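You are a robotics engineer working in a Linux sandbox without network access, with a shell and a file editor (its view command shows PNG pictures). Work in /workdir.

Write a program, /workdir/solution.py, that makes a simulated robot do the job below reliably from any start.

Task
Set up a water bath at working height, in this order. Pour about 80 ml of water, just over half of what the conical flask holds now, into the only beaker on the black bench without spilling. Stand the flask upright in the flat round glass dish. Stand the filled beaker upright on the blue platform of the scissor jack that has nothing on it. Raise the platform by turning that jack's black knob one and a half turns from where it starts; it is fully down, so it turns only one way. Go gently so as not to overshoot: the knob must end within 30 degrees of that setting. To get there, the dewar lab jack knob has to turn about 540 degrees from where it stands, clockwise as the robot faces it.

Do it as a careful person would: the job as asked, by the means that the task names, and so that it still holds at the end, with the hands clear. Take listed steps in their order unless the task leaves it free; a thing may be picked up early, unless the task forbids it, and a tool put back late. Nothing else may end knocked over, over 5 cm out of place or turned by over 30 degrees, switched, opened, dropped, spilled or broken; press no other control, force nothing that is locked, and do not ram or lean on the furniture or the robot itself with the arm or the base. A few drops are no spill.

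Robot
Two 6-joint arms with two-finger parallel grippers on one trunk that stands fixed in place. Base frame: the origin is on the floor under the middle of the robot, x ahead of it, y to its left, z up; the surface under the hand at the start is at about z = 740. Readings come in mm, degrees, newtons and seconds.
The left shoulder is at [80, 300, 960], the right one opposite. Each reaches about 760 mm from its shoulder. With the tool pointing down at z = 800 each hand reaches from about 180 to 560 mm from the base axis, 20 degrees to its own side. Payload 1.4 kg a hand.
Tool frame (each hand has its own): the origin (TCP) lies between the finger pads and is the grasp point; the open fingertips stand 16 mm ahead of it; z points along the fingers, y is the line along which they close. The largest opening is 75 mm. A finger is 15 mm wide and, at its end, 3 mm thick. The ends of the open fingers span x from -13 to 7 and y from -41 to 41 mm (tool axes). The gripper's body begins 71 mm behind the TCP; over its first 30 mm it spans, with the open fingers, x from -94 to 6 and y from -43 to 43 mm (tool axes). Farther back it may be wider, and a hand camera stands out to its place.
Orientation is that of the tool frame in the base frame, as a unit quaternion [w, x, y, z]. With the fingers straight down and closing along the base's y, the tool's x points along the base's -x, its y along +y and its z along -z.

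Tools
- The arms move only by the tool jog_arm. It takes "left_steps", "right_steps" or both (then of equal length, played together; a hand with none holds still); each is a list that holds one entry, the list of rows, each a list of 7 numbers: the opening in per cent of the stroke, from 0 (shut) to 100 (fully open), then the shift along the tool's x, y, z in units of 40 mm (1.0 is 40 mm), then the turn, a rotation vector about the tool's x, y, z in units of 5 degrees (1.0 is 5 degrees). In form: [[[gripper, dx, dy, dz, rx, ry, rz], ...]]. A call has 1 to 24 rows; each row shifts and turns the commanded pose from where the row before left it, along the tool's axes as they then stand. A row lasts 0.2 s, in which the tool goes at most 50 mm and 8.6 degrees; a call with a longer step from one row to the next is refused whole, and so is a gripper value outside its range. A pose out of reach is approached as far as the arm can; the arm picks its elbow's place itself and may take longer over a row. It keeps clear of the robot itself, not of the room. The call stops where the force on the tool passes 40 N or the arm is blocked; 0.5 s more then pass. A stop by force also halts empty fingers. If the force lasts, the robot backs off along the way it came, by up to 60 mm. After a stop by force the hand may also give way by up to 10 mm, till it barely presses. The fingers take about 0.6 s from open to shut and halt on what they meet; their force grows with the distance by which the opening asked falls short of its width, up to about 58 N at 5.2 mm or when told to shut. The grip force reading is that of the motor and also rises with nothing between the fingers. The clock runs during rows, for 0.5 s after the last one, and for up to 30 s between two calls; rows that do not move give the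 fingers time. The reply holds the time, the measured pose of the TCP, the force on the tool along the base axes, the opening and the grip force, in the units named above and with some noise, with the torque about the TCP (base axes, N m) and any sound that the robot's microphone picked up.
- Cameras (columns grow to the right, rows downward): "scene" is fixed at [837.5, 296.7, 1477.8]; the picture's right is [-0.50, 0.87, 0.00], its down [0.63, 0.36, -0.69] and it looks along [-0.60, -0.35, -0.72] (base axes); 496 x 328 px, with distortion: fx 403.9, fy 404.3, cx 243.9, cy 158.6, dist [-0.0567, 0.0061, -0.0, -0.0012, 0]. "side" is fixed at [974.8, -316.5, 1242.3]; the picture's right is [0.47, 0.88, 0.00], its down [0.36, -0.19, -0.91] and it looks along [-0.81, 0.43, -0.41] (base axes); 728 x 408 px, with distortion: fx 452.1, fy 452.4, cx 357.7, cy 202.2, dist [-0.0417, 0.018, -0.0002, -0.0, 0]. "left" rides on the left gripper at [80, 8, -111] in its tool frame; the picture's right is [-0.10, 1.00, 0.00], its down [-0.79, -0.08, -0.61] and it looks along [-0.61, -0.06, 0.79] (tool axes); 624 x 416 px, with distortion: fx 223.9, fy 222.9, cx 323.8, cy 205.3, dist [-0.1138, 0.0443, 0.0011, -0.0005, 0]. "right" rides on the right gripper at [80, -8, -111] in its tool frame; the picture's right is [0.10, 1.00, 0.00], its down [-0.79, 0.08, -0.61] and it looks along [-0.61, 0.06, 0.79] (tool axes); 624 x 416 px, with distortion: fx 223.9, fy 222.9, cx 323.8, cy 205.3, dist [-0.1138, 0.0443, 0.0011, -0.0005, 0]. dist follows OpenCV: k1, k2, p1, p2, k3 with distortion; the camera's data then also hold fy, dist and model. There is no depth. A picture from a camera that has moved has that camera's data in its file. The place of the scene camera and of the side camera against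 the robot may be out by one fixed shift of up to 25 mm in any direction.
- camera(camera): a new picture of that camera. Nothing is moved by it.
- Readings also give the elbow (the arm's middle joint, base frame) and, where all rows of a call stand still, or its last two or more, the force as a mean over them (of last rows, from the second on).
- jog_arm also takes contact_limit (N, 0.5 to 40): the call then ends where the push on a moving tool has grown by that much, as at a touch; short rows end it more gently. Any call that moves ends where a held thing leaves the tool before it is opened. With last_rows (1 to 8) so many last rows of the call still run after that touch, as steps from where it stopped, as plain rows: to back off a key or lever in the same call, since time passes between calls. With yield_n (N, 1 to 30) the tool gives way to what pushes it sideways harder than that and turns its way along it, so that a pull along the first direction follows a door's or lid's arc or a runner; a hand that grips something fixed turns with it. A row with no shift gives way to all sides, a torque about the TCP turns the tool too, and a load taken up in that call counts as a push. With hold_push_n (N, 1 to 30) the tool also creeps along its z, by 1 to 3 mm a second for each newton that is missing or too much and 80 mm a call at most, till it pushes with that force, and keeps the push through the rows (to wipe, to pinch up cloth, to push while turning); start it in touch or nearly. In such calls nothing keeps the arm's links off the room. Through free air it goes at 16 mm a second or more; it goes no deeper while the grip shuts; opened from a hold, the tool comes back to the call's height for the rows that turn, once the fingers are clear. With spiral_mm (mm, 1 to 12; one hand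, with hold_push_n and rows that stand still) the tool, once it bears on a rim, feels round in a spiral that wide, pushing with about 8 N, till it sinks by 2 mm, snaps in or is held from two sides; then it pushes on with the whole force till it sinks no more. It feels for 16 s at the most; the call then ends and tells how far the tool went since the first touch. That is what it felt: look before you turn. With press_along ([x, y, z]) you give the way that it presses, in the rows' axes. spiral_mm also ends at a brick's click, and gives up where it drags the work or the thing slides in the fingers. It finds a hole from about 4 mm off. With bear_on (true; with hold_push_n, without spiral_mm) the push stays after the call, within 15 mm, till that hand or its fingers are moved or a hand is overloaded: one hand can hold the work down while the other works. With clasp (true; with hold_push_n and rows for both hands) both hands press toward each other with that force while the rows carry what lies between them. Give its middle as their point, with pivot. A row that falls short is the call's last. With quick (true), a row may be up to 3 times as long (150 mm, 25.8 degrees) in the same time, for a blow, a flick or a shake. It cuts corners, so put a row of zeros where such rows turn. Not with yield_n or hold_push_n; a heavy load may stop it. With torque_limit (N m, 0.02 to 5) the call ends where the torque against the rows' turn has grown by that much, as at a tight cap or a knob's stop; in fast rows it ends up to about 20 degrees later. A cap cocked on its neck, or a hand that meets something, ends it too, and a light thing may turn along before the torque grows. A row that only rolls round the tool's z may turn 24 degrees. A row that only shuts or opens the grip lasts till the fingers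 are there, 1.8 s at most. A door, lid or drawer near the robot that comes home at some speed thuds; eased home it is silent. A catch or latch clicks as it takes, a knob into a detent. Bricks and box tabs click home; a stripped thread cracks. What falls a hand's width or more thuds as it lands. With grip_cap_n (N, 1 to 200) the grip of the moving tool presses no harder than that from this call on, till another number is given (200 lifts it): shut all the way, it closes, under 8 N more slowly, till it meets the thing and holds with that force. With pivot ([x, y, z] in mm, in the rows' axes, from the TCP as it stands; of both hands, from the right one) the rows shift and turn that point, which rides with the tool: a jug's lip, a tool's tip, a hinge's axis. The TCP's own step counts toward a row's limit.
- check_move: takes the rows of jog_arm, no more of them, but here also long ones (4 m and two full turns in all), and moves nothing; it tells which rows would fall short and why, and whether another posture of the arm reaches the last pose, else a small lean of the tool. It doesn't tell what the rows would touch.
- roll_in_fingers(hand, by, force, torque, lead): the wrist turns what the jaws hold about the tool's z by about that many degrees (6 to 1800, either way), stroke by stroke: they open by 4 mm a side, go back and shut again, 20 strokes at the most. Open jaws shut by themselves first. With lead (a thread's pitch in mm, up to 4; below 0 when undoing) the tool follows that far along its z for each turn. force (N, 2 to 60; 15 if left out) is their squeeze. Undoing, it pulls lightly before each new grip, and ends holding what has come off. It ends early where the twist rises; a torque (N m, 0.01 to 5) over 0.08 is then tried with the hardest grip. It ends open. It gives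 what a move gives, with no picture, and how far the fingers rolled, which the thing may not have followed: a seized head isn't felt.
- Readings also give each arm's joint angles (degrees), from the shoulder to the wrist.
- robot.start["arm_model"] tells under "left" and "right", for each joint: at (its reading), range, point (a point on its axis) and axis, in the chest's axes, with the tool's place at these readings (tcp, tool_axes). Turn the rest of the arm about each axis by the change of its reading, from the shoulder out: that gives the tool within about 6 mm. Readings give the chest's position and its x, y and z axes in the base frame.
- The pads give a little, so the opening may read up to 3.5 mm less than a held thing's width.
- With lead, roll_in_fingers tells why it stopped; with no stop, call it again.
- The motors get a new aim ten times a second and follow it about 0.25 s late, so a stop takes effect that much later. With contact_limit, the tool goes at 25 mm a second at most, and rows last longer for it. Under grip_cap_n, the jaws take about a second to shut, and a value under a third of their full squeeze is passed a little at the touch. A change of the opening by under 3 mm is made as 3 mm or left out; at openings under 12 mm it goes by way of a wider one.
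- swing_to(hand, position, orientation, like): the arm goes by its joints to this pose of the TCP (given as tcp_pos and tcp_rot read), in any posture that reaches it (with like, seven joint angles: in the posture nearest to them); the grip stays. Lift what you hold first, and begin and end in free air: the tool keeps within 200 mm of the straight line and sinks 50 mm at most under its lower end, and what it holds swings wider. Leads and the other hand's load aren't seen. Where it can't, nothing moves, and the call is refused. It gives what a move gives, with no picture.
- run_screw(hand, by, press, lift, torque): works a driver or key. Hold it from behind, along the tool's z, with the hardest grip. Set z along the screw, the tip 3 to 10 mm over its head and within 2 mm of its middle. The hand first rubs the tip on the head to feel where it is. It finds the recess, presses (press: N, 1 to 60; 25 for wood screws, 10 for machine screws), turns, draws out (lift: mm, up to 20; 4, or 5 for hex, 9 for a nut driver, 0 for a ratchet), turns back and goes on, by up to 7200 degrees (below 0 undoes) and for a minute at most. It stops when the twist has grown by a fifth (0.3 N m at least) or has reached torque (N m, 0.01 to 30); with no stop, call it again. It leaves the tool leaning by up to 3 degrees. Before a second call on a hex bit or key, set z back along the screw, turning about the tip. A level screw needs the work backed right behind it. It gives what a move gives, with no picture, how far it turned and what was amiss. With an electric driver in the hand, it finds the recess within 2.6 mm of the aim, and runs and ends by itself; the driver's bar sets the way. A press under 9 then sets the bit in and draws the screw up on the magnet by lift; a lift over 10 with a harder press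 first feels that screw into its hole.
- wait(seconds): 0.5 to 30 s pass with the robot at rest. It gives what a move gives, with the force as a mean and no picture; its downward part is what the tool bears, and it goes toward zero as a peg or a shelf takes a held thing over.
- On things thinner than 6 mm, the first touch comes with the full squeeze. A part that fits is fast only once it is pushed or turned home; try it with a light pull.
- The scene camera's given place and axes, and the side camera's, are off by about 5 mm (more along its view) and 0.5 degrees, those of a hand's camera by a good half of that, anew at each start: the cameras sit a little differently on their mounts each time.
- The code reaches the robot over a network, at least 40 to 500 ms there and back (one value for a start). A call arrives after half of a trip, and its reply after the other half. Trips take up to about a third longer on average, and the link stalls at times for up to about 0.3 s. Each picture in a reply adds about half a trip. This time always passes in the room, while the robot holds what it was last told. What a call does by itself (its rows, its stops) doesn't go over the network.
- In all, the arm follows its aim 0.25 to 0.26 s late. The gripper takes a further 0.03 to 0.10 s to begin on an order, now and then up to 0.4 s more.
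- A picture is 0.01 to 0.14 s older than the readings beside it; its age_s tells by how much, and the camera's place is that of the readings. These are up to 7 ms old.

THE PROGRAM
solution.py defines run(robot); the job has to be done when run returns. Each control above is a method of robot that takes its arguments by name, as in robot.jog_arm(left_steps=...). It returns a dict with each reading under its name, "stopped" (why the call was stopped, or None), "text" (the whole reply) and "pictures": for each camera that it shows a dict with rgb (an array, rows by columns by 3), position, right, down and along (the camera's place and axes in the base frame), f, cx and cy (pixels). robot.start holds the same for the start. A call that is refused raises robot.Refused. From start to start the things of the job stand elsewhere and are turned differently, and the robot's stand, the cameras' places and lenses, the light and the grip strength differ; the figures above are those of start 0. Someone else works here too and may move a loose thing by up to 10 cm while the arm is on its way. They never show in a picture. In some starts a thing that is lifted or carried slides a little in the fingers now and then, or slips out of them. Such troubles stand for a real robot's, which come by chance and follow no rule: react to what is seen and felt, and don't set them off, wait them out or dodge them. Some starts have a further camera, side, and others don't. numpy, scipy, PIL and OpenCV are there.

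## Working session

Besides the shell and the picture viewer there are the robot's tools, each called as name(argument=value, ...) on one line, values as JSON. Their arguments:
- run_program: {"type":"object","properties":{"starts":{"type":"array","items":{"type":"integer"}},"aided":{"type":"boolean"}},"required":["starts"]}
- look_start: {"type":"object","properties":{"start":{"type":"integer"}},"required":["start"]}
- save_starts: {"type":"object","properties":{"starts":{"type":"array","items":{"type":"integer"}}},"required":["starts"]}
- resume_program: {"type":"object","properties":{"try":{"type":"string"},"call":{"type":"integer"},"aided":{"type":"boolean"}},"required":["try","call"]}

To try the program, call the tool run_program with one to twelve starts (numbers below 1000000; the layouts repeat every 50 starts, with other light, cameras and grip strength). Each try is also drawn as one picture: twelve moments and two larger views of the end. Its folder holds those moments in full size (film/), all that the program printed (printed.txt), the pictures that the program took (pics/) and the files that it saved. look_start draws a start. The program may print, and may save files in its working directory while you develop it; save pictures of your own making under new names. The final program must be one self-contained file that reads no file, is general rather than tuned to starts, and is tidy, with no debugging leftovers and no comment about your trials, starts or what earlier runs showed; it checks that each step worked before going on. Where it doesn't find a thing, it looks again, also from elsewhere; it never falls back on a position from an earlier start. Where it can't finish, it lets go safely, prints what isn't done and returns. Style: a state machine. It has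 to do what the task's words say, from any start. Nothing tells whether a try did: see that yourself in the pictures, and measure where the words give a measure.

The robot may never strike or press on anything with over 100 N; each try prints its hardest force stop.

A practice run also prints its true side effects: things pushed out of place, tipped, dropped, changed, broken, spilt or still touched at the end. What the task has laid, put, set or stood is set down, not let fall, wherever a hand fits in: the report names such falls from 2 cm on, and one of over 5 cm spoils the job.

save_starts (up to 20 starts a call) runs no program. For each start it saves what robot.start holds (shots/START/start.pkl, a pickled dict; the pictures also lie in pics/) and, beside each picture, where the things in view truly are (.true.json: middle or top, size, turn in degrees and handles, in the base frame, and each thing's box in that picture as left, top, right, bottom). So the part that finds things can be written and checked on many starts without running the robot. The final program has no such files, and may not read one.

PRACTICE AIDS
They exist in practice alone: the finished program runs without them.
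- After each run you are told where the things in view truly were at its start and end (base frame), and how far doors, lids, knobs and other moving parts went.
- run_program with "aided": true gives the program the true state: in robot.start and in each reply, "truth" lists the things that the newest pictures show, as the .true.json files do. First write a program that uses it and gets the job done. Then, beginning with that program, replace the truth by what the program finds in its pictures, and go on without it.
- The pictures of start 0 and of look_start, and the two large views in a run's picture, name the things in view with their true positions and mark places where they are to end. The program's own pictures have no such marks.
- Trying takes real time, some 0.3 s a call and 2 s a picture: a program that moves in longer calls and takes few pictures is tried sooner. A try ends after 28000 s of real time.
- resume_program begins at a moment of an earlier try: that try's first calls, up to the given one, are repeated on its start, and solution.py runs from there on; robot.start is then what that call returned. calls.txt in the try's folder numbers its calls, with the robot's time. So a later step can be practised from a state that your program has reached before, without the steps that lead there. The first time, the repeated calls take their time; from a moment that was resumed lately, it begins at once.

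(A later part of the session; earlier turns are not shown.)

```bash
cd /workdir && cat src/p8_hands.py
```

```text
# ---------------------------------------------------------------- handling the glassware

GRIP_HEIGHT, GRIP_WIDTH = {FLASK: 117.0, BEAKER: 50.0}, {FLASK: 35.5, BEAKER: 69.0}
AZIMUTHS = sorted(range(-110, 111, 10), key=abs)
SIGHT_DIP = 32.0  # with flatter fingers the camera does not show the foot of a held thing
ON_RIM, IN_DISH = 14.0, 11.5  # the flask's foot is as wide as the dish, and sinks into it only this little
LIGHT_SQUEEZE = 3.2  # mm; fingers that were told to shut would flick a slipping beaker over


def nominal_grasp(thing, dip):
    """The thing's pose in the tool's axes, with the fingers `dip` degrees below level; its own x is where they head."""
    return invert((GRIP_HEIGHT[thing] * UP, rot_y(90 + dip)))


def dip_of(grasp):
    return -np.arcsin(grasp[1][2, 2]) / DEG


def holding(place, az, grasp, axes=np.eye(3)):
    """The tool's pose when what it holds is at a place, upright unless `axes` lean, and the fingers head to `az`."""
    return compose((place, axes @ rot_z(az)), invert(grasp))


def backed_off(pose, distance):
    return moved(pose, -distance * pose[1][:, 2])


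def sighting(grip, grasp, distance=75.0):
    """A pose short of a grip, with the fingers dipped so far that the camera shows the whole thing."""
    p, R = backed_off(grip, distance)
    return p, R @ rot_y(max(10.0, 43 - dip_of(grasp)))


class Hands(Rig):
    """Takes things and stands them down."""

    def plan_grip(self, hand, thing, place, grasp, axes=np.eye(3)):
        """From which azimuth the hand can take the thing at a place, or leave it there: (azimuth, margin)."""
        bearing = azimuth(place - arm_root(hand))
        there = [other for other, known in self.places.items() if other is thing or apart(known, place) < 25]

        def poses_of(az):
            pose = holding(place, az, grasp, axes)
            return pose, backed_off(pose, 75), moved(pose, 30 * UP), sighting(pose, grasp), sighting(pose, grasp, 48)

        return self.best(hand, [bearing + a for a in AZIMUTHS], poses_of, self.room(hand, there, PARKED), plenty=20)

    def plan_transfer(self, thing, goals, hands, dips):
        """The first hand, dip and goal with room to take the thing from its place to there, else the roomiest."""
        best = (None, 2.0)
        for hand, dip in itertools.product(hands, dips):
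            grasp = nominal_grasp(thing, dip)
            at_start = self.plan_grip(hand, thing, self.places[thing], grasp, self.axes_of(thing))[1]
            for goal in goals if at_start > best[1] else ():
                margin = min(at_start, self.plan_grip(hand, thing, goal, grasp)[1])
                if margin >= 12:
                    return hand, dip, goal
                if margin > best[1]:
                    best = ((hand, dip, goal), margin)
        if best[0] is None:
            raise Trouble("there is no room to move the %s" % thing.name)
        return best[0]

    def spare_places(self, hand, thing, grasp, near, needed):
        """Free places on the bench where the hand can leave the thing with this margin, the nearest first."""
        spots = self.jack.to_base(plan_grid((-50, 0), 300, 20, BENCH).reshape(-1, 3))
        gaps = self.room(hand, [thing], PARKED).gaps(np.c_[spots + 20 * UP, np.full(len(spots), thing.radius)], False)
        depth = self.jack.to_own(spots)[:, 0]
        spots = spots[(gaps > 30) & (depth > BENCH_EDGE + 50) & (depth < PAPERS - thing.radius)]
        return (spot for spot in sorted(spots, key=lambda spot: apart(spot, near))
                if self.plan_grip(hand, thing, spot, grasp)[1] > needed)

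    def close_in(self, hand, thing, grasp):
        """Brings the open fingers round a thing, looking as it goes. Returns the azimuth to which they head."""
        arm = self.arms[hand]
        for _ in range(5):
            known, axes = self.places[thing], self.axes_of(thing)
            az, margin = self.plan_grip(hand, thing, known, grasp, axes)
            if margin < 2:
                raise Trouble("the %s cannot be gripped where it stands" % thing.name)
            self.go(hand, sighting(holding(known, az, grasp, axes), grasp))
            place = self.spot(thing, arm.look())
            hidden = place is None
            place = self.places[thing] = self.locate(thing, hand) if hidden else place
            if np.linalg.norm(place - known) > 7:
                continue
            if hidden:
                self.go(hand, sighting(holding(place, az, grasp, axes), grasp))
            arm.move(sighting(holding(place, az, grasp, axes), grasp, 48), 10)
            nearer, match = (place, 1.0) if hidden else thing.refine([arm.look()], place, axes)
            if match > 0.6 * thing.threshold and apart(nearer, place) < 4:
                self.places[thing] = (place + nearer) / 2
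                grip = holding(self.places[thing], az, grasp, axes)
                arm.move(backed_off(grip, 35), 8)
                arm.settle()
                arm.move(grip, 7)
                arm.settle()
                return az
            arm.move(sighting(holding(place, az, grasp, axes), grasp), 10)
        raise Trouble("the %s does not stay in place" % thing.name)

    def take(self, hand, thing, dip, mass):
        """Grips a thing and lifts it clear."""
        arm, grasp = self.arms[hand], nominal_grasp(thing, dip)
        arm.grip(75)
        az = self.close_in(hand, thing, grasp)
        arm.grip(0)
        if abs(arm.width - GRIP_WIDTH[thing]) > 5:
            raise Trouble("the fingers missed the %s" % thing.name)
        if thing is BEAKER:
            arm.grip(arm.width - LIGHT_SQUEEZE)
        arm.thing, arm.taken_from, arm.held_width = thing, self.places.pop(thing), arm.width
        place, axes = compose(invert(arm.pose), (arm.taken_from, self.axes_of(thing) @ rot_z(az)))
        arm.grasp = (place * [1, 0, 1], rot_y(turn_of(axes @ grasp[1].T)[1]) @ grasp[1])
        self.leans.pop(thing, None)
        arm.target = arm.joints(arm.pose)
        arm.bear(mass)
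        arm.move(holding(arm.taken_from + 28 * UP, az, arm.grasp), 8)
        self.check_grip(hand)

    def follow_load(self, hand, view):
        """Tells from a picture how the held thing lies in the fingers now. Returns whether it has slid down."""
        arm = self.arms[hand]
        if arm.feel_load():
            return True
        whole = dip_of(arm.grasp) > SIGHT_DIP
        shape = BEAKER if arm.thing is BEAKER else HELD_FLASK if whole else FLASK_LIP
        farthest, least = (48, 0.0) if arm.thing is BEAKER else (36, 0.65 * shape.threshold)
        pivots = range(-12, 13, 2) if whole else (-3, 0, 3)
        kept, lower = (fit_in_hand(shape, view, arm.pose, arm.grasp, pivots, slides, (-1, 0, 1), 1.2)
                       for slides in (np.arange(-6, 8, 1.5), np.arange(-farthest, -11, 1.5)))
        slid = lower[0] > max(kept[0] + 0.07, least) and not arm.holds_by_lip
        if slid:
            arm.grasp = lower[1]
        elif whole and arm.thing is FLASK:
            match, grasp = fit_in_hand(FLASK, view, arm.pose, arm.grasp, np.arange(-16, 16.1, 0.5), [0], np.arange(-3, 3.1, 0.5), 0.8)
            arm.grasp = grasp if match > FLASK.threshold else arm.grasp
        elif whole and kept[0] > shape.threshold and abs(dip_of(kept[1]) - dip_of(arm.grasp)) > 7:
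            arm.grasp = kept[1]
        return slid

    def follow_tipped_flask(self, hand, view):
        """Whether a picture shows that the tipped flask's weight has turned it about the pads; the grasp follows it."""
        arm = self.arms[hand]
        lip = fit_in_hand(FAR_LIP, view, arm.pose, arm.grasp, range(-6, 4, 3), range(-3, 4), (-1, 0, 1), 0.8)[0]
        kept, sunk = (fit_in_hand(HELD_FLASK, view, arm.pose, arm.grasp, pivots, range(-6, 7), (-1, 0, 1), 1.2)
                      for pivots in (range(-9, 7, 3), range(-39, -14, 3)))
        turned = lip < FAR_LIP.threshold and sunk[0] > kept[0] + 0.18
        if turned:
            arm.grasp = sunk[1]
        return turned

    def check_grip(self, hand):
        """Makes sure that the thing is still held as it was taken. Returns the picture."""
        view = self.arms[hand].look()
        if self.follow_load(hand, view):
            raise Trouble("the %s has slid in the fingers" % self.arms[hand].thing.name)
        return view

    def convey(self, hand, poses):
        """Leads the held thing along in short legs, so that a slide or a bump is noticed before it does harm.

        The flask's thick lip parts the fingers when it slides; the beaker has to be watched.
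        """
        arm = self.arms[hand]
        for k in range(0, len(poses), 3):
            arm.lead(poses[k:k + 3])
            bumped = apart(arm.pose[0], arm.aim[0]) > 10
            if bumped:
                arm.lead(poses[max(k - 3, 0):k + 2][::-1])
            slid = self.follow_load(hand, arm.glance()) if arm.thing is BEAKER else arm.feel_load()
            if slid or bumped:
                raise Trouble("the %s has %s" % (arm.thing.name, "slid in the fingers" if slid else "run into something"))

    def carry(self, hand, goal):
        """Takes the held thing to a tool pose in free air: up as far as needed, round the shoulder, and down."""
        arm, root = self.arms[hand], arm_root(hand)
        start = arm.aim

        def route(height, inward):
            ends = [(at_height(p, max(p[2], height)), R) for p, R in (start, goal)]
            bearings, radii = zip(*((azimuth(p - root), np.hypot(*(p - root)[:2])) for p, _ in ends))
            turning = [rot_z(-bearing) @ R for bearing, (_, R) in zip(bearings, ends)]
            swing, twist = wrap(bearings[1] - bearings[0]), turn_of(turning[1] @ turning[0].T)
            across = [(at_height(root + (np.interp(t, (0, 1), radii) - inward * np.sin(np.pi * t)) * heading(bearings[0] + swing * t),
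                                 np.interp(t, (0, 1), (ends[0][0][2], ends[1][0][2]))),
                       rot_z(bearings[0] + swing * t) @ turn(twist * t) @ turning[0]) for t in np.linspace(0, 1, 13)]
            return [start, *across, goal]

        def poses_of(option):
            stations = route(*option)
            return [pose for a, b in zip(stations, stations[1:]) for pose in between(a, b, 25, 8)]

        lowest = max(start[0][2], goal[0][2])
        options = [(lowest + up, inward) for up in (0, 30, 60, 100, 140) for inward in (0, 50, -50, 100, -100)]
        for enough in (6.0, 0.0):
            room = self.room(hand)
            wanted = min(15.0, self.margin(hand, (start, goal), room, arm.width, arm.load_balls) - 1)
            option, margin = self.best(hand, options, poses_of, room, arm.width, arm.load_balls, wanted)
            if margin >= min(wanted, enough) and margin > -12:
                return self.convey(hand, smooth(route(*option), 14, 3))
            self.park(OTHER[hand])
        raise Trouble("there is no free way for the %s" % arm.thing.name)

    def bring(self, hand, place, height):
        """Carries the held thing to hang upright over a place. Returns the azimuth to which the fingers head."""
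        arm = self.arms[hand]
        az, margin = self.plan_grip(hand, arm.thing, place, arm.grasp)
        if margin < 0:
            raise Trouble("the %s cannot be set down there" % arm.thing.name)
        self.carry(hand, holding(place + height * UP, az, arm.grasp))
        return az

    def touch_down(self, hand, place, az, steps=8):
        """Lowers the held thing toward a place in small steps. Returns the height at which it stops following, or None."""
        arm = self.arms[hand]
        arm.move(holding(place + 6 * UP, az, arm.grasp), 3)
        for _ in range(steps):
            before = arm.load_pose[0][2]
            arm.lead(between(arm.aim, moved(arm.aim, -3 * UP), 1.6, 1))
            if before - arm.load_pose[0][2] < 1.2 and arm.pose[0][2] > arm.aim[0][2] + 2:
                return arm.load_pose[0][2]
        return None

    def lower(self, hand, place):
        """Lowers the held thing upright onto a place. Returns whether it came all the way down."""
        arm = self.arms[hand]
        foot, axes = arm.load_pose
        if apart(foot, place) < 15 and foot[2] < place[2] + 12:
            az = azimuth(axes[:, 0])
        else:
            az = self.bring(hand, place, 28)
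            self.follow_load(hand, arm.look())
            arm.move(holding(place + 18 * UP, az, arm.grasp), 6)
            arm.settle(tolerance=2.5, tries=3)
        self.touch_down(hand, place, az, 14)
        return arm.load_pose[0][2] < place[2] + (20 if arm.holds_by_lip else 11)

    def stand(self, hand, place):
        """Sets the held thing down at a place; if something is in the way there, at a spare place on the bench."""
        arm = self.arms[hand]
        if not self.lower(hand, place) and place[2] == BENCH:
            arm.move(moved(arm.aim, 35 * UP), 8)
            spare = (spot for spot in self.spare_places(hand, arm.thing, arm.grasp, place, 9) if apart(spot, place) > 110)
            place = next(spare, place)
            self.lower(hand, place)
        self.let_go(hand, place)

    def put_back(self, hand, suits=lambda place: True):
        """Stands the held thing on the bench: where it came from, or else on the nearest spare place that suits."""
        arm = self.arms[hand]
        places = itertools.chain([arm.taken_from] if arm.taken_from[2] == BENCH else [],
                                 self.spare_places(hand, arm.thing, arm.grasp, arm.taken_from, 6))
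        self.stand(hand, next(filter(suits, places), arm.taken_from))

    def let_go(self, hand, place):
        """Hands the weight over to the support, opens the fingers and draws them away."""
        arm = self.arms[hand]
        arm.relax()
        self.places[arm.thing], arm.thing = place, None
        arm.grip(75)
        arm.move(backed_off(arm.aim, 75), 8)

    def free_hand(self, hand):
        """After trouble: stands down what the hand still holds, or else opens it and draws it back."""
        arm = self.arms[hand]
        arm.rest()
        if arm.holds:
            arm.regain_step()
            foot = arm.load_pose[0]
            if self.landing(foot)[2] == PLATE_TOP and foot[2] < PLATE_TOP + 15:
                arm.move(moved(arm.aim, (PLATE_TOP + 20 - foot[2]) * UP), 8)
            return self.put_back(hand)
        if arm.thing is not None:
            self.places[arm.thing], arm.thing = self.landing(arm.load_pose[0]), None
            arm.bear(0.0)
        if arm.opening < 100 or self.room(hand).clearance(arm, arm.q, arm.width) < 5:
            arm.grip(34 if self.at_the_knob(hand) else 75)
            arm.move(backed_off(arm.aim, 60), 8)
        arm.regain_step()

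    def landing(self, point):
        """Where a thing comes to stand that leaves the fingers at this point."""
        if (abs(self.jack.to_own(point)[:2]) < PLATE_HALF + 15).all():
            return at_height(point, PLATE_TOP)
        return at_height(point, BENCH + IN_DISH * (DISH in self.places and apart(point, self.places[DISH]) < 20))

    def at_the_knob(self, hand):
        return np.linalg.norm(self.jack.to_own(self.arms[hand].pose[0]) - [KNOB_X, 0, KNOB_Z]) < 66
```

```bash
cd /workdir && cat src/p9_job.py
```

```text
# ---------------------------------------------------------------- the job

WANTED_ML, WANTED_TURN = 80.0, 540.0
FLASK_KG, BEAKER_KG = 0.26, 0.09  # as they stand at the start
POURING_DIPS, FLASK_DIPS, BEAKER_DIPS = (15, 25, 40), (55, 40, 70), (35, 45, 30)
POISED = (55.0, 62.0)  # tilt and extra height at which the flask arrives over the beaker
BRIMMING, STEEPEST = 70.0, 104.0  # tilts between which the water runs
POUR_SWEEP = ((96.0, 0.0), POISED, (80.0, 0.0), (55.0, 0.0), (68.0, 0.0))
PINCH_RADIUS = 27.0  # from the knob's axis to the TCP
LONGEST_STROKE = 35.0  # well under the angle from lobe to lobe, so that the lobes tell how far the knob has followed
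SEEKING = np.array([(-4.5, 0, 0), (0, 4, 0), (4, 0, 0), (0, -4, 0), (-3, -1, 0), (2.5, 0, 0)])  # mm from the dish's middle


def pouring(beaker, way, grasp, tilt, higher=0.0):
    """The tool's pose with the flask's lip over the beaker, tipped toward the azimuth way[0] and spun by way[1]."""
    az, spin = way
    tip = turn(tilt * heading(az + 90))
    above_rim = np.interp(tilt, (50, 60, 70, 80, 90), (64, 49, 38, 30, 26)) + higher
    lip = beaker + (BEAKER.height + above_rim) * UP + 2 * heading(az)
    return compose((lip - tip @ (145 * UP + 16 * heading(az)), tip @ rot_z(az + spin)), invert(grasp))


def at_knob(jack, angle, side, turned, radius):
    """Tool pose with the fingers on the knob's two faces, `angle` degrees from straight above toward the jack's left."""
    outward = jack.R @ rot_x(-angle)[:, 2]
    closing = side * jack.R[:, 0]
    centre = jack.to_base([KNOB_X, 0, KNOB_Z + KNOB_RISE * turned])
    return centre + radius * outward, np.c_[np.cross(outward, closing), closing, -outward]


class Job(Hands):
    """A state machine: each state does one step, checks it, and returns the state that follows."""

    MOST_STATES, MOST_TROUBLES = 80, 10

    def __init__(self, robot):
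        super().__init__(robot)
        self.pourer, self.pouring_dip = "right", POURING_DIPS[0]
        self.poured, self.dish_offset = 0.0, np.zeros(3)
        self.turned, self.last_swing, self.doubtful_miss, self.first_phase = 0.0, 0.0, 0.0, None
        self.open_steps = [("pouring 80 ml into the beaker", self.arrange, [FLASK, BEAKER, DISH]),
                           ("standing the flask in the dish", self.stand_flask, [FLASK, BEAKER, DISH]),
                           ("standing the beaker on the jack", self.stand_beaker, [BEAKER]),
                           ("turning the knob", self.turn_knob, [])]

    @property
    def helper(self):
        return OTHER[self.pourer]

    def run(self):
        state, troubles = self.prepare, 0
        for _ in range(self.MOST_STATES):
            try:
                state = state()
            except (Trouble, self.robot.Refused) as trouble:
                print("Trouble:", trouble)
                state, troubles = self.recover, troubles + 1
            if state is None or troubles == self.MOST_TROUBLES:
                break
        self.withdraw()
        for name, *_ in self.open_steps:
            print("Not done:", name)

    # ---- states

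    def prepare(self):
        self.find_jack()
        self.survey([FLASK, BEAKER, DISH])
        self.pourer = "left" if self.jack.to_own(self.places[FLASK])[1] > 0 else "right"
        return self.next_step

    def next_step(self):
        return self.open_steps[0][1] if self.open_steps else None

    def step_done(self):
        del self.open_steps[0]
        return self.next_step

    def recover(self):
        """Frees the hands and takes stock of the bench again."""
        if self.calibration.jack is None:
            return self.prepare
        for hand in SIDE:
            self.free_hand(hand)
        for hand in SIDE:
            self.park(hand)
        if abs(self.turned) < LONGEST_STROKE and self.jack_has_moved(self.pourer):
            self.find_jack()
        loose = self.open_steps[0][2]
        if loose and all(self.places.get(thing, BENCH * UP)[2] == BENCH for thing in loose):
            self.survey(loose)
        return self.next_step

    def arrange(self):
        """Sees that the beaker stands where the flask can be tipped over it."""
        self.pourer, self.pouring_dip, _ = self.plan_transfer(FLASK, [self.places[FLASK]], [self.pourer, self.helper], POURING_DIPS)
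        grasp, place = nominal_grasp(FLASK, self.pouring_dip), self.locate(BEAKER, self.helper)
        if place[2] == BENCH and self.plan_pour(place, grasp, 9):
            return self.pour
        hand, dip, _ = self.plan_transfer(BEAKER, [place], [self.helper], BEAKER_DIPS)
        for needed in (14, 9):
            for spot in self.spare_places(hand, BEAKER, nominal_grasp(BEAKER, dip), place, needed):
                if self.plan_pour(spot, grasp, needed):
                    self.take(hand, BEAKER, dip, BEAKER_KG + self.poured / 1000)
                    self.stand(hand, spot)
                    self.locate(BEAKER, hand)
                    return self.pour
        raise Trouble("there is no place to pour")

    def pour(self):
        arm, watcher = self.arms[self.pourer], self.arms[self.helper]
        if arm.thing is None:
            self.take(self.pourer, FLASK, self.pouring_dip, FLASK_KG - self.poured / 1000)
        known = self.places[BEAKER]
        plan = self.plan_pour(known, arm.grasp, 9) or self.plan_pour(known, arm.grasp, 3)
        if not plan:
            return self.put_flask_back
        way, watch = plan
        self.go(self.helper, watch)
        self.carry(self.pourer, pouring(known, way, arm.grasp, *POISED))
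        if self.follow_tipped_flask(self.pourer, self.check_grip(self.pourer)):
            raise Trouble("the flask has turned in the fingers")
        beaker = self.spot(BEAKER, watcher.look())
        if beaker is None or apart(beaker, known) > 8:
            self.locate(BEAKER, self.helper)
            return self.pour
        self.places[BEAKER] = beaker
        try:
            filled = self.fill(beaker, way)
        finally:
            self.tip_to(beaker, way, POISED[0], 2.5)
            arm.move(pouring(beaker, way, arm.grasp, *POISED), 12)
            self.follow_tipped_flask(self.pourer, arm.look())
        if not filled:
            return self.pour
        self.step_done()
        return self.put_flask_back

    def put_flask_back(self):
        """Stands the flask where it can be taken again with steep fingers."""
        steep = nominal_grasp(FLASK, FLASK_DIPS[0])
        self.put_back(self.pourer, lambda place: self.plan_grip(self.pourer, FLASK, place, steep)[1] > 6)
        return self.next_step

    def stand_flask(self):
        """Takes the flask anew with steep fingers, so that the camera shows its foot, and feels it into the dish."""
        self.park(self.helper)
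        if FLASK in self.leans:
            return self.lift_flask_off
        if self.places[FLASK][2] == BENCH + IN_DISH:
            return self.check_flask
        dish = self.locate(DISH, self.pourer)
        hand, dip, _ = self.plan_transfer(FLASK, [dish + IN_DISH * UP], [self.pourer, self.helper], FLASK_DIPS)
        self.take(hand, FLASK, dip, FLASK_KG - self.poured / 1000)
        self.seat_flask(hand, self.aim_at_dish(hand))
        return self.check_flask

    def lift_flask_off(self):
        """Moves a flask that sits badly from the dish to the bench, where it can be taken straight again."""
        hand, dip, _ = self.plan_transfer(FLASK, [self.places[FLASK]], [self.pourer], FLASK_DIPS)
        self.take(hand, FLASK, dip, FLASK_KG - self.poured / 1000)
        return self.put_flask_back

    def check_flask(self):
        foot = self.places[FLASK]
        views = list(filter(None, [self.look_at(self.pourer, foot + 40 * UP, swing, 45, 260) for swing in (-25, 30)]))
        match, place, lean = FLASK.fit_lean(views, foot)
        if match < FLASK.threshold:
            self.places[FLASK] = at_height(foot, BENCH)
            raise Trouble("the flask is not seen in the dish")
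        dish, match = DISH.search(views, plan_grid(place, 60, 3.0, BENCH).reshape(-1, 3))
        beside = match > DISH.threshold and apart(dish, place) > 14
        if beside or np.linalg.norm(lean) > 5.5:
            self.places[FLASK], self.leans[FLASK] = place, lean
            self.places[DISH] = dish if beside else self.places[DISH]
            self.dish_offset += 0 if beside else 4 * unit(np.cross(lean, UP))
            raise Trouble("the flask does not sit in the dish")
        self.park(self.pourer)
        return self.step_done

    def stand_beaker(self):
        if self.well_on_platform(self.locate(BEAKER, self.helper)):
            return self.check_beaker
        toward = unit(at_height(arm_root(self.helper) - self.jack.origin, 0))
        goals = [at_height(self.jack.origin + offset * toward, PLATE_TOP) for offset in (0, 15, 30)]
        hand, dip, goal = self.plan_transfer(BEAKER, goals, [self.helper, self.pourer], BEAKER_DIPS)
        self.take(hand, BEAKER, dip, BEAKER_KG + self.poured / 1000)
        self.stand(hand, goal)
        return self.check_beaker

    def check_beaker(self):
        for hand, swing in itertools.product((self.helper, self.pourer), (0, 30)):
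            view = self.look_at(hand, self.places[BEAKER] + 30 * UP, swing, 45, 260)
            place = view and self.spot(BEAKER, view)
            if place is not None and self.well_on_platform(place):
                return self.step_done
        raise Trouble("the beaker is not seen on the platform")

    def well_on_platform(self, place):
        return place[2] == PLATE_TOP and (abs(self.jack.to_own(place)[:2]) < PLATE_HALF - BEAKER.radius - 10).all()

    def turn_knob(self):
        for hand in SIDE:
            self.park(hand)
        hand, side, first, last = self.plan_strokes()
        views = self.plan_knob_views(hand, side, first, last)
        self.arms[hand].grip(34)
        for _ in range(int(1.3 * WANTED_TURN / (first - last)) + 6):
            self.read_knob(views)
            left = WANTED_TURN - self.turned
            if abs(left) > 8:
                stroke, middle = left / np.ceil(abs(left) / (first - last)), (first + last) / 2
                self.stroke(hand, side, middle + stroke / 2, middle - stroke / 2)
            elif not self.doubtful_miss:
                return self.step_done
        raise Trouble("the knob does not follow the hand")

    def withdraw(self):
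        """Leaves both hands empty and clear, as far as that can be done safely."""
        for action, hand in itertools.product((self.free_hand, self.park) if self.open_steps else (self.park,), SIDE):
            try:
                action(hand)
            except (Trouble, self.robot.Refused) as trouble:
                print("Trouble:", trouble)

    # ---- pouring

    def plan_pour(self, beaker, grasp, needed):
        """A way of tipping the flask over a beaker, and a pose to watch it from, with this margin; or None.

        Tipped sideways, the flask cannot sink about the pads; tipped forward, its stream misses the lower finger.
        """
        hand, arm = self.pourer, self.arms[self.pourer]
        room = self.room(hand, [FLASK, BEAKER], PARKED)
        room.posts.append((beaker, 27, BENCH + 80))
        bearing, load = azimuth(beaker - arm_root(hand)), balls_at(FLASK.balls(), grasp)
        spins = np.array([61, 53]) - 0.4 * dip_of(grasp)
        ways = [(bearing + side * a, -side * spin) for spin in spins for a in range(50, 141, 10) for side in (1, -1)]
        sweeps = [[pouring(beaker, way, grasp, *stage) for stage in POUR_SWEEP] for way in ways]
        margins = np.array([self.margin(hand, sweep, room, 35, load, needed) for sweep in sweeps])
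        for i in np.argsort(-np.minimum(margins, 15), kind="stable")[:8]:
            if margins[i] > needed:
                watch = self.plan_watch(beaker, np.array([np.vstack([
                    arm_balls(arm, arm.joints(pose), 35), balls_at(load, pose)]) for pose in sweeps[i]]))
                if watch is not None:
                    return ways[i], watch
        return None

    def plan_watch(self, beaker, swept):
        """A pose clear of the pouring arm's sweep from which the helper sees the water rise, best against bare bench; or None."""
        hand, point = self.helper, beaker + 25 * UP
        room = self.room(hand, [BEAKER])
        room.posts.append((beaker, BEAKER.radius, BENCH + BEAKER.height))
        room.other_arm = np.vstack([room.other_arm, *swept])
        sight = Room(self.jack, other_arm=np.vstack(swept[[0, 2]]))
        options = []
        for az in azimuth(beaker - arm_root(hand)) + np.arange(-90, 91, 15):
            behind = np.array([[*(beaker + rot_z(az) @ [ahead, aside, 2]), 0] for ahead in (58, 102) for aside in (-24, 24)])
            backdrop = min(sight.gaps(behind, False).min(), self.jack.to_own(behind[:, :3])[:, 0].min() - BENCH_EDGE, 0) / 2
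            options += [(distance / 20 + abs(roll) / 20 + elevation / 4 - backdrop, az, elevation, distance, 25, roll)
                        for elevation in (28, 36) for distance in (240, 280, 320) for roll in (0, -40, 40)]
        for _, *option in sorted(options):
            pose = look_pose(hand, point, *option)
            if self.margin(hand, [pose], room, enough=8) > 8:
                eye = pose[0] + pose[1] @ CAMERA_PLACE[hand]
                line = np.array([[*(point + (eye - point) * t), 15] for t in np.linspace(0.2, 0.9, 8)])
                if sight.gaps(line, False).min() > 0:
                    return pose
        return None

    def tip_to(self, beaker, way, tilt, pace):
        """Tips the flask about its lip, by `pace` degrees a row."""
        arm = self.arms[self.pourer]
        now = np.arccos(compose(arm.aim, arm.grasp)[1][2, 2]) / DEG
        stations = [pouring(beaker, way, arm.grasp, t) for t in np.linspace(now, tilt, int(abs(tilt - now) / 5) + 2)]
        arm.lead(smooth([arm.aim] + stations, 4 * pace, pace))

    def fill(self, beaker, way):
        """Tips the flask little by little until the beaker holds enough. Returns False if the beaker is lost to view."""
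        arm, watcher = self.arms[self.pourer], self.arms[self.helper]
        tilt = BRIMMING
        self.tip_to(beaker, way, tilt, 2.5)
        arm.settle(tolerance=3)
        views = [watcher.glance() for _ in range(2)]
        place, match = BEAKER.refine(views, beaker)
        gauge = LevelGauge(views, place, self.poured)

        def read(pause, count):
            self.robot.wait(seconds=pause)
            views = [watcher.glance() for _ in range(count)]
            content = float(np.median([gauge.millilitres(view) for view in views]))
            if BEAKER.refine(views[-1:], place)[1] < 0.55 * BEAKER.threshold or content > self.poured + 50:
                return False
            self.poured, arm.mass = content, FLASK_KG - content / 1000
            return True

        while match > 0.7 * BEAKER.threshold and tilt < STEEPEST:
            tilt += 1.8 if self.poured == 0 else np.clip((WANTED_ML - self.poured) / 25, 0.4, 1.3)
            self.tip_to(beaker, way, tilt, 0.5)
            if not read(*((1.0, 1) if self.poured < 45 else (2.5, 2))):
                return False
            if self.poured > WANTED_ML - 3:
                self.tip_to(beaker, way, tilt - 7, 1.5)
                if not read(5.0, 3):
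                    return False
                if self.poured > WANTED_ML - 5:
                    return True
        if tilt < STEEPEST:
            return False
        raise Trouble("the water does not run")

    # ---- the dish

    def plan_dish_view(self, hand):
        """A tool pose near the dish from which the camera sees it past the held flask, or None."""
        arm, dish, room = self.arms[hand], self.places[DISH], self.room(hand, other=PARKED)
        az = self.plan_grip(hand, FLASK, dish + IN_DISH * UP, arm.grasp)[0]
        if az is None:
            raise Trouble("the dish is out of reach")
        rim = dish + np.array([50 * heading(a) for a in range(0, 360, 30)])

        def poses_of(option):
            swing, ahead, aside, height = option
            pose = holding(dish + rot_z(az + swing) @ [ahead, aside, height], az + swing, arm.grasp)
            eye = pose[0] + pose[1] @ CAMERA_PLACE[hand]
            seen = (rim - eye) @ pose[1] @ CAMERA_AXES[hand]
            seen = seen[:, :2] / seen[:, 2:]
            clear = (seen[:, 1] > -0.95).all() and (seen[:, 1] < -0.1).all() and (abs(seen[:, 0]) < 1.2).all()
            return [pose] if clear and not room.hides(eye, dish) else [moved(pose, 1e4 * UP)]

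        options = [(swing, ahead, aside, height) for height in (30, 65, 100) for swing in (0, -20, 20, -45, 45)
                   for ahead in (0, -30, -60, -90, -130) for aside in (-110, 110)]
        option, margin = self.best(hand, options, poses_of, room, arm.width, arm.load_balls, 15)
        return poses_of(option)[0] if margin >= 3 else None

    def aim_at_dish(self, hand):
        """Looks at the dish and the held flask in one picture. Returns the place to aim the flask's foot at."""
        for _ in range(3):
            known, pose = self.places[DISH], self.plan_dish_view(hand)
            if pose is None:
                return known
            self.carry(hand, pose)
            dish = self.spot(DISH, self.check_grip(hand))
            if dish is None:
                break
            self.places[DISH] = dish
            if apart(dish, known) < 7:
                return dish
        raise Trouble("the dish is not where it was")

    def seat_flask(self, hand, dish):
        """Sets the foot lightly on the rim and slides it once round the middle; once it has dropped in, the dish goes along."""
        arm = self.arms[hand]
        az = self.bring(hand, dish, 32)
        seen = self.spot(DISH, self.check_grip(hand))
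        if seen is not None and apart(seen, dish) > 20:
            self.places[DISH] = seen
            raise Trouble("the dish has been moved")
        path = dish + self.dish_offset + SEEKING @ rot_z(az).T
        arm.move(holding(path[0] + (ON_RIM + 9) * UP, az, arm.grasp), 4)
        arm.settle()
        if self.touch_down(hand, path[0] + ON_RIM * UP, az) is None:
            raise Trouble("the flask finds no rim")
        for goal in path[1:]:
            for _ in range(7):
                way, press = at_height(goal - arm.load_pose[0], 0), arm.pose[0][2] - arm.aim[0][2]
                if np.linalg.norm(way) < 1.6:
                    break
                arm.lead([moved(arm.aim, 2 * unit(way) + np.clip(press - 3.5, -1, 1) * UP)])
        self.places[DISH] = at_height(arm.load_pose[0], BENCH)
        self.let_go(hand, self.places[DISH] + IN_DISH * UP)

    # ---- the knob

    def plan_strokes(self):
        """The hand, the way round it is held, and the first and last angle of a stroke amid the widest free arc."""
        def margin(hand, side, angle):
            room, least = self.room(hand, other=PARKED), np.inf
            for radius in (PINCH_RADIUS, 55, 73):
                q = self.calibration.joints_for(hand, at_knob(self.jack, angle, side, 0, radius))
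                if joint_margin(q) < 0:
                    return -1.0
                least = min(least, joint_margin(q) + 3, room.gaps(arm_balls(self.arms[hand], q, 34)[FAR_FROM_TIPS]).min())
            return least

        angles = np.arange(-50, 56, 2.5)
        margins = {way: np.array([margin(*way, angle) for angle in angles]) for way in itertools.product(SIDE, (1, -1))}
        for needed, shortest in ((8, 25), (5, 15), (2, 10)):
            runs = [(*way, angles[run.stop - 1], angles[run.start]) for way, row in margins.items()
                    for run, in ndimage.find_objects(ndimage.label(row > needed)[0])]
            runs = [run for run in runs if run[2] - run[3] >= shortest]
            if runs:
                hand, side, first, last = max(runs, key=lambda run: run[2] - run[3])
                spare = max(0.0, first - last - LONGEST_STROKE) / 2
                return hand, side, first - spare, last + spare
        raise Trouble("the knob is out of reach")

    def plan_knob_views(self, hand, side, first, last):
        """Hands and poses that see the knob's face, the best first; the idle hand has to keep clear of the strokes."""
        arm, centre, idle_room = self.arms[hand], self.jack.to_base([KNOB_FACE, 0, KNOB_Z]), self.room(OTHER[hand])
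        idle_room.other_arm = np.vstack([arm_balls(arm, arm.joints(at_knob(self.jack, a, side, 0, r)), 34)
                                         for a in np.linspace(first, last, 6) for r in (PINCH_RADIUS, 73)])
        options = []
        for watcher, room, bonus in ((OTHER[hand], idle_room, 0.1), (hand, None, 0.0)):
            poses = [self.viewpoint(watcher, centre, self.jack.yaw, elevation, 230, 30, room) for elevation in (30, 42)]
            options += [(unit(centre - pose[0] - pose[1] @ CAMERA_PLACE[watcher]) @ self.jack.R[:, 0] + bonus, watcher, pose)
                        for pose in filter(None, poses)]
        return [option[1:] for option in sorted(options, key=lambda option: -option[0])]

    def see_lobes(self, views):
        """The lobes' angle, from the first of these views that shows them."""
        for hand, pose in views:
            self.go(hand, pose)
            self.arms[hand].rest()
            phase, match = lobe_phase(self.arms[hand].glance(), self.jack, KNOB_Z + KNOB_RISE * self.turned)
            if match > 0.4:
                return phase
        raise Trouble("the knob is not seen")

    def read_knob(self, views):
        """Corrects the count of degrees by where the lobes are seen; a large correction needs two pictures in a row."""
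        phase = self.see_lobes(views)
        if self.first_phase is None:
            self.first_phase = phase
        miss = wrap(phase - self.first_phase - self.turned, 360 / LOBES)
        if abs(miss) > 8:
            slipped = self.doubtful_miss - self.last_swing / 3
            miss = slipped + wrap(miss - slipped, 360 / LOBES)
        if abs(miss) > 8 and not self.doubtful_miss:
            self.doubtful_miss = miss
        else:
            self.turned, self.doubtful_miss = self.turned + miss, 0.0
        self.last_swing = 0.0

    def stroke(self, hand, side, first, last):
        """Pinches the knob's faces, swings the hand round its axis, and lets go."""
        arm = self.arms[hand]

        def pose(angle, radius, more=0.0):
            return at_knob(self.jack, angle, side, self.turned + more, radius)

        def angle_now():
            outward = -arm.pose[1][:, 2] @ self.jack.R
            return np.arctan2(outward[1], outward[2]) / DEG

        if self.at_the_knob(hand):
            arm.lead(smooth([arm.aim] + [pose(a, 55) for a in np.linspace(angle_now(), first, 6)], 15, 6))
        else:
            self.go(hand, pose(first, 73))
        radius = PINCH_RADIUS
        for _ in range(4):
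            arm.move(pose(first, radius), 7)
            short = (pose(first, PINCH_RADIUS)[0] - arm.pose[0]) @ arm.pose[1][:, 2]
            if short < 2:
                break
            radius -= min(short, 4)
        arm.grip(0)
        if not 10 < arm.width < 24:
            raise Trouble("the fingers missed the knob")
        before = angle_now()
        try:
            arm.lead(smooth([pose(a, radius, first - a) for a in np.linspace(first, last, 13)], 10, 4))
        finally:
            self.last_swing = 0.97 * (before - angle_now())
            self.turned += self.last_swing
        arm.grip(34)
        arm.move(pose(last, 55), 9)


def run(robot):
    Job(robot).run()
```

```bash
cd /workdir && cat src/p7_rig.py && cat src/p5_arm.py
```

```text
# ---------------------------------------------------------------- both arms in the room

PARKED = np.array([-8.0, 0, 85, 60, 90, 0])
SURVEY_VIEWS = (((-70, 230, -30, 58, 330), (-150, 320, 0, 62, 290), (-70, 230, 25, 55, 330)),
                ((20, 220, 0, 55, 280), (-170, 120, 0, 60, 280), (-120, 420, 0, 62, 280)))
OTHER = {"left": "right", "right": "left"}
JACK_VIEWS = ((0, 52, 320), (-45, 58, 290), (35, 50, 335), (-20, 65, 300), (15, 45, 360))


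class Rig:
    """The two arms, what is known of the bench, and the moves and looks that the steps are made of."""

    def __init__(self, robot):
        self.robot = robot
        self.calibration = Calibration()
        self.arms = {hand: Arm(robot, hand, self.calibration) for hand in SIDE}
        self.places, self.leans = {}, {}
        self.rough_jack, self.ceiling = None, 925.0

    @property
    def jack(self):
        return self.calibration.jack or self.rough_jack

    def axes_of(self, thing):
        return turn(self.leans.get(thing, np.zeros(3)))

    def room(self, hand, without=(), other=None):
        """What this hand must keep clear of; `other` stands in for the other arm's joint angles."""
        neighbour = self.arms[OTHER[hand]]
        posts = [(place, radius, place[2] + top) for thing, place in self.places.items() if thing not in without
                 for radius, top in thing.posts]
        if other is None or neighbour.thing is not None:
            other = neighbour.q
        balls = arm_balls(neighbour, other, neighbour.width)
        if neighbour.thing is not None:
            balls = np.vstack([balls, balls_at(neighbour.thing.balls(), neighbour.load_pose)])
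        return Room(self.jack, posts, balls, self.ceiling)

    def go(self, hand, pose):
        """Takes an empty hand to a pose by a free way; the other arm makes room if it must."""
        arm = self.arms[hand]
        q = arm.joints(pose)
        if self.room(hand).arm_gaps(arm_balls(arm, q)).min() < 15:
            self.park(OTHER[hand])
        path = find_route(arm, q, self.room(hand))
        if path is None and self.park(OTHER[hand]):
            path = find_route(arm, q, self.room(hand))
        if path is None:
            raise Trouble("the %s arm has no free way" % hand)
        arm.sag = np.zeros(6)
        if arm.follow_joints(path):
            raise Trouble("the %s arm was stopped on its way" % hand)

    def park(self, hand):
        """Draws an empty arm back out of the way. Returns whether it moved."""
        arm = self.arms[hand]
        if arm.thing is not None or abs(arm.target - PARKED).max() < 1:
            return False
        path = find_route(arm, PARKED, self.room(hand))
        if path is None:
            return False
        arm.sag = np.zeros(6)
        arm.follow_joints(path)
        arm.regain_step()
        return True

    def viewpoint(self, hand, point, az, elevation, distance, above=22.0, room=None):
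        """The free pose nearest to the wanted one from which the hand's camera sees a point, or None."""
        room = room or self.room(hand, other=PARKED)
        options = sorted(itertools.product((0, -10, 10, -20, 20, -35, 35, -50, 50), (0, -6, 6, -13, 13, 20),
                                           (0, -20, 20, -40, 40), (0, 40)),
                         key=lambda o: abs(o[0]) + 2 * abs(o[1]) + abs(o[2]) / 4 + o[3] / 2)
        for more_az, more_elevation, roll, more_distance in options:
            pose = look_pose(hand, point, az + more_az, elevation + more_elevation, distance + more_distance, above, roll)
            q = self.calibration.joints_for(hand, pose)
            eye = pose[0] + pose[1] @ CAMERA_PLACE[hand]
            if joint_margin(q) > 5 and room.clearance(self.arms[hand], q) > 15 and not room.hides(eye, point):
                return pose
        return None

    def look_at(self, hand, point, swing, elevation, distance, spread=0.3):
        """A picture of a point, taken `swing` degrees off the line from the shoulder, inward if positive."""
        az = azimuth(point - arm_root(hand)) + swing * SIDE[hand]
        pose = self.viewpoint(hand, point, az, elevation, distance)
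        if pose is None:
            return None
        self.go(hand, pose)
        return self.arms[hand].look(spread)

    def find_jack(self):
        """Finds the jack and calibrates both arms against it."""
        for arm in self.arms.values():
            arm.grip(75)
            arm.move(moved(arm.aim, max(0.0, 960 - arm.aim[0][2]) * UP))
            arm.regain_step()
        first = [View(name, picture) for name, picture in self.robot.start["pictures"].items()]
        for view in first:
            if view.name in SIDE:
                view.hide_hand(75)
        self.rough_jack = find_platform(first, (540, 0), 300)[0]
        self.calibration.jack = None
        if not any(self.sight_jack(hand) for hand in ("right", "left")):
            raise Trouble("the empty scissor jack was not found")
        for hand in ("right", "left"):
            self.calibrate(hand)

    def sight_jack(self, hand):
        """Looks for the platform with one hand, and tells by its sides' lengths which way the jack faces."""
        for spot in (self.rough_jack.origin, (540, 0), (540, -200), (540, 200)):
            view = self.look_at(hand, at_height(spot, PLATE_TOP), 0, 52, 320)
            jack, share = find_platform([view], spot, 260) if view else (None, 0)
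            if share > 0.6:
                break
        else:
            return False
        self.rough_jack = jack
        views = [view] + [self.look_at(hand, at_height(jack.origin, PLATE_TOP), *way) for way in JACK_VIEWS[1:3]]
        trials = []
        for yaw in (jack.yaw - 90, jack.yaw, jack.yaw + 90):
            if abs(yaw) < 70:
                trial = Calibration(Jack(*jack.origin[:2], yaw))
                for view in filter(None, views):
                    trial.add(copy.deepcopy(view), 1.3 if len(trial.views) < 2 else 0.5)
                trials.append(trial)
        best = max(trials, key=Calibration.merit)
        if len(best.views) >= 2:
            vars(self.calibration).update(vars(best))
        return self.calibration.jack is not None

    def calibrate(self, hand):
        for way in JACK_VIEWS:
            count = sum(view.name == hand for view in self.calibration.views)
            if count >= 3:
                return
            self.look_at(hand, at_height(self.jack.origin, PLATE_TOP), *way, spread=1.3 if count < 2 else 0.5)
        if sum(view.name == hand for view in self.calibration.views) < 2:
            raise Trouble("the %s camera could not be aligned with the jack" % hand)

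    def jack_has_moved(self, hand):
        view = self.look_at(hand, at_height(self.jack.origin, PLATE_TOP), *JACK_VIEWS[0])
        jack, share = find_platform([view], self.jack.origin, 240) if view else (None, 0)
        return share > 0.6 and apart(jack.origin, self.jack.origin) > 10

    def free_places(self, thing, centre, half, cell, unsure=(), ruled_out=()):
        """Places on the bench round `centre` where the thing could be standing."""
        places = plan_grid(centre, half, cell, BENCH).reshape(-1, 3)
        room = Room(self.jack, [(place, other.radius, BENCH + 50) for other, place in self.places.items()
                                if other not in (thing, *unsure) and place[2] < BENCH + 20]
                    + [(place, 0, BENCH + 50) for place in ruled_out])
        gap = room.gaps(np.c_[places + 6 * UP, np.zeros(len(places))], bench=False)
        own = self.jack.to_own(places)
        return places[(gap > thing.radius - 12) & (own[:, 0] > BENCH_EDGE) & (own[:, 0] < 190) & (abs(own[:, 1]) < 520)]

    def search(self, thing, views, places):
        """The best of these places for a thing, and its match. Taller glassware is masked, as its rings mislead."""
        poses = {other: (place, self.axes_of(other)) for other, place in self.places.items()}
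        poses.update({arm.thing: arm.load_pose for arm in self.arms.values() if arm.thing is not None})
        views = [copy.copy(view) for view in views if view is not None]
        for view, other in itertools.product(views, poses):
            if other.height > thing.height:
                other.hide_in(view, poses[other])
        return thing.search(views, places.reshape(-1, 3), self.axes_of(thing))

    def spot(self, thing, view):
        """Where one picture shows the thing near its last known place, or None."""
        known = self.places[thing]
        places = self.free_places(thing, known, 125, 3.0) if known[2] == BENCH else plan_grid(known, 60, 3.0, known[2])
        place, match = self.search(thing, [view], places)
        return place if match > thing.threshold else None

    def survey(self, things, ruled_out=()):
        """Searches the work area for these things from more and more viewpoints, in the end on the platform too."""
        missing, views = list(things), {hand: [] for hand in SIDE}
        self.ceiling = 890.0
        for ways in SURVEY_VIEWS:
            for hand in SIDE:
                for ahead, aside, *way in ways:
                    views[hand].append(self.look_at(hand, self.jack.to_base([ahead, aside * SIDE[hand], BENCH]), *way))
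                self.park(hand)
            for thing in list(missing):
                areas = [(hand, self.free_places(thing, self.jack.to_base([-30, 250 * side, 0]), 300, 4.0, missing, ruled_out))
                         for hand, side in SIDE.items()]
                if ways is SURVEY_VIEWS[-1]:
                    areas += [(hand, self.jack.to_base(plan_grid((0, 0), 100, 4.0, PLATE_TOP))) for hand in SIDE]
                self.leans.pop(thing, None)
                place, match = max((self.search(thing, views[hand], places) for hand, places in areas), key=lambda found: found[1])
                if match > thing.threshold:
                    self.places[thing] = place
                    missing.remove(thing)
            if not missing:
                self.ceiling = None
                return
        raise Trouble("not found: the " + ", the ".join(thing.name for thing in missing))

    def locate(self, thing, hand):
        """Looks at a thing from close by until two looks in a row agree on where it stands."""
        last, ruled_out = self.places.get(thing), []
        for attempt in range(3):
            if attempt or thing not in self.places:
                self.survey([thing], ruled_out)
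            for swing in (0, -30, 25):
                view = self.look_at(hand, self.places[thing] + 0.3 * thing.height * UP, swing, 52, 260)
                place = view and self.spot(thing, view)
                if place is not None:
                    self.places[thing] = place
                    if last is not None and np.linalg.norm(place - last) < 7:
                        return place
                    last = place
            ruled_out.append(self.places[thing])
        raise Trouble("the %s could not be located" % thing.name)

    def margin(self, hand, poses, room, opening=75.0, load=None, enough=-90.0):
        """The least of joint margin (degrees) and clearance (mm) over these poses; stops early below `enough`."""
        least = np.inf
        for pose in poses:
            q = self.calibration.joints_for(hand, pose)
            least = min(least, joint_margin(q))
            if least > enough:
                least = min(least, room.clearance(self.arms[hand], q, opening, load))
            if least <= enough:
                break
        return least

    def best(self, hand, options, poses_of, room, opening=75.0, load=None, plenty=25.0):
        """The first of the options with plenty of margin, else the one with the most: (option, margin)."""
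        best = (None, -20.0)
        for option in options:
            margin = self.margin(hand, poses_of(option), room, opening, load, best[1])
            if margin > best[1]:
                best = (option, margin)
            if margin >= plenty:
                break
        return best


# ---------------------------------------------------------------- moving an arm

class Trouble(Exception):
    """A step did not work."""


class Arm:
    """Moves one hand to true poses, allowing for the calibration and for the lag and sag of its soft joints."""

    STIFFNESS = np.array([80.0, 80, 80, 10, 10, 10])

    def __init__(self, robot, hand, calibration):
        self.robot, self.hand, self.calibration = robot, hand, calibration
        self.opening = 100.0
        self.sag, self.direction = np.zeros(6), np.zeros(6)
        self.thing, self.grasp, self.taken_from, self.mass, self.held_width = None, None, None, 0.0, 0.0
        self.read(robot.start)
        self.command, self.target, self.in_step = self.reading, self.q, False

    def read(self, reply):
        w, x, y, z = reply[self.hand + "_tcp_rot"]
        self.reading = (np.array(reply[self.hand + "_tcp_pos"], float), Rotation.from_quat([x, y, z, w]).as_matrix())
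        self.q = np.delete(np.array(reply[self.hand + "_joint angles"], float), 2)
        self.width = float(reply[self.hand + "_grip_width"])

    @property
    def pose(self):
        """Where the tool truly is."""
        p0, R0 = forward(self.hand, self.q)
        p, R = self.calibration.true_pose(self.hand, self.q)
        return p + R @ R0.T @ (self.reading[0] - p0), R @ R0.T @ self.reading[1]

    @property
    def load_pose(self):
        """Where the held thing truly is."""
        return compose(self.pose, self.grasp)

    @property
    def load_balls(self):
        return None if self.thing is None else balls_at(self.thing.balls(), self.grasp)

    @property
    def holds(self):
        """Whether the thing that was taken still keeps the fingers apart."""
        return self.thing is not None and self.width > max(self.held_width - 7, 0.75 * self.opening + 0.8)

    @property
    def holds_by_lip(self):
        return invert(self.grasp)[0][2] > self.thing.height - 10

    @property
    def aim(self):
        """The true pose that the tool was last sent to."""
        return self.calibration.true_pose(self.hand, self.target)

    def joints(self, pose):
        q = self.calibration.joints_for(self.hand, pose)
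        if joint_margin(q) < -6:
            raise Trouble("a pose is out of the %s arm's reach" % self.hand)
        return np.clip(q, JOINT_LOW + 1, JOINT_HIGH - 1)

    def lag(self, q):
        """Degrees by which friction holds each joint back; the shoulder's grows with the reach."""
        reach = np.hypot(*(forward(self.hand, q)[0] - arm_root(self.hand))[:2])
        return np.array([0.18, max(0.2, (reach - 90) / 480), 0.42, 0.27, 0.25, 0.27])

    def droop(self, q):
        """Degrees by which the load pulls each joint off its command."""
        if not self.mass:
            return np.zeros(6)
        centre = (self.grasp[0] + 45 * self.grasp[1][:, 2], np.eye(3))
        heights = np.array([compose(forward(self.hand, q + d), centre)[0][2] for d in np.vstack([np.zeros(6), np.eye(6)])])
        return -9.81e-3 * self.mass * (heights[1:] - heights[0]) / DEG ** 2 / self.STIFFNESS

    def _command_for(self, q):
        moving = abs(q - self.target) > 0.04
        self.direction = np.where(moving, np.sign(q - self.target), self.direction)
        self.target = q
        command = q + self.sag + self.lag(q) * self.direction - self.droop(q)
        return forward(self.hand, np.clip(command, JOINT_LOW + 0.3, JOINT_HIGH - 0.3))

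    def _send(self, commands):
        """Plays commanded poses as rows, rounded as the robot rounds them. Returns why it stopped, or None."""
        rows = []
        for command in commands:
            for pose in between(self.command, command, 48, 8.4):
                shift, axes = compose(invert(self.command), pose)
                shift, twist = shift.round(1), turn_of(axes).round(2)
                rows.append([self.opening, *(shift / 40), *(twist / 5)])
                self.command = compose(self.command, (shift, turn(twist)))
        for k in range(0, len(rows), 24):
            steps = [[[float(x) for x in row] for row in rows[k:k + 24]]]
            reply = self.robot.jog_arm(**{self.hand + "_steps": steps})
            self.read(reply)
            stop = reply["stopped"] or ("out of reach" if "hand out of reach" in reply["text"] else None)
            if stop:
                self.command = forward(self.hand, self.q - self.droop(self.q))
                self.target, self.direction, self.in_step = self.q, np.zeros(6), False
                return stop
        return None

    def regain_step(self):
        """At first and after a stop the commanded pose is known only roughly; an absolute move makes it exact."""
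        if self.in_step:
            return
        x, y, z, w = Rotation.from_matrix(self.command[1]).as_quat()
        try:
            reply = self.robot.swing_to(hand=self.hand, position=self.command[0].tolist(), orientation=[w, x, y, z],
                                        like=np.insert(self.q, 2, 0).tolist())
        except self.robot.Refused:
            return
        self.read(reply)
        self.in_step = not reply["stopped"]

    def lead(self, poses):
        """One row for each true pose."""
        stop = self.follow_joints([self.joints(pose) for pose in poses])
        if stop:
            raise Trouble("the %s arm was stopped: %s" % (self.hand, stop))

    def follow_joints(self, path):
        return self._send([self._command_for(q) for q in path])

    def move(self, pose, step=20.0, angle=5.0):
        """Straight line to a true pose."""
        self.lead(smooth([self.aim, pose], step, angle))

    def rest(self):
        self._send([self.command] * 2)

    def bear(self, mass):
        """Takes up a weight (kg), or hands it over to what the thing stands on, without moving the tool."""
        commands, sag = [], self.sag
        for share, self.mass in zip(np.linspace(1, 0, 6), np.linspace(self.mass, mass, 6)):
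            self.sag, self.direction = sag * share, self.direction * share
            commands.append(self._command_for(self.target))
        self._send(commands[1:])

    def relax(self):
        """Stops pressing and bearing: commands the pose that the tool has."""
        self.sag, self.direction, self.mass = np.zeros(6), np.zeros(6), 0.0
        self.target = self.joints(self.pose)
        self._send(between(self.command, self._command_for(self.target), 3, 1))

    def grip(self, width):
        self.opening = float(np.clip(width / 0.75, 0, 100))
        self.rest()

    def feel_load(self):
        """Whether the held thing has slid down to its lip, which parts the fingers; the grasp follows it."""
        if not self.holds:
            raise Trouble("the %s has slipped out" % self.thing.name)
        slid, self.held_width = self.width > self.held_width + 0.45 and not self.holds_by_lip, self.width
        if slid:
            to_lip = self.thing.height - 1 - invert(self.grasp)[0][2]
            self.grasp = moved(self.grasp, -to_lip * self.grasp[1][:, 2])
        return slid

    def settle(self, tolerance=2.0, tries=2):
        """Works the joints through their friction until the tool is at its aim, within so many mm and degrees."""
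        pose = self.aim
        goal = self.joints(pose)
        for _ in range(tries):
            p, R = self.pose
            if np.linalg.norm(p - pose[0]) + np.linalg.norm(turn_of(R.T @ pose[1])) < tolerance:
                return
            miss = goal - self.joints(self.pose)
            wanted = abs(miss) > 0.06
            self.sag = self.sag + wanted * (miss - (goal - self.target))
            self.direction = np.where(wanted, np.sign(miss), self.direction)
            self.target = np.where(wanted, goal, self.target)
            self._send([self._command_for(self.target)] * 2)

    def glance(self):
        """A picture from the hand's camera, placed by the calibration as it stands."""
        view = View(self.hand, self.robot.camera(camera=self.hand)["pictures"][self.hand])
        view.joints = self.q
        view.hide_hand(self.width)
        self.calibration.place(view)
        return view

    def look(self, spread=0.3):
        """A picture taken at rest; where it shows the jack, it also improves the calibration."""
        self.rest()
        view = self.glance()
        self.calibration.add(view, spread)
        return view
```

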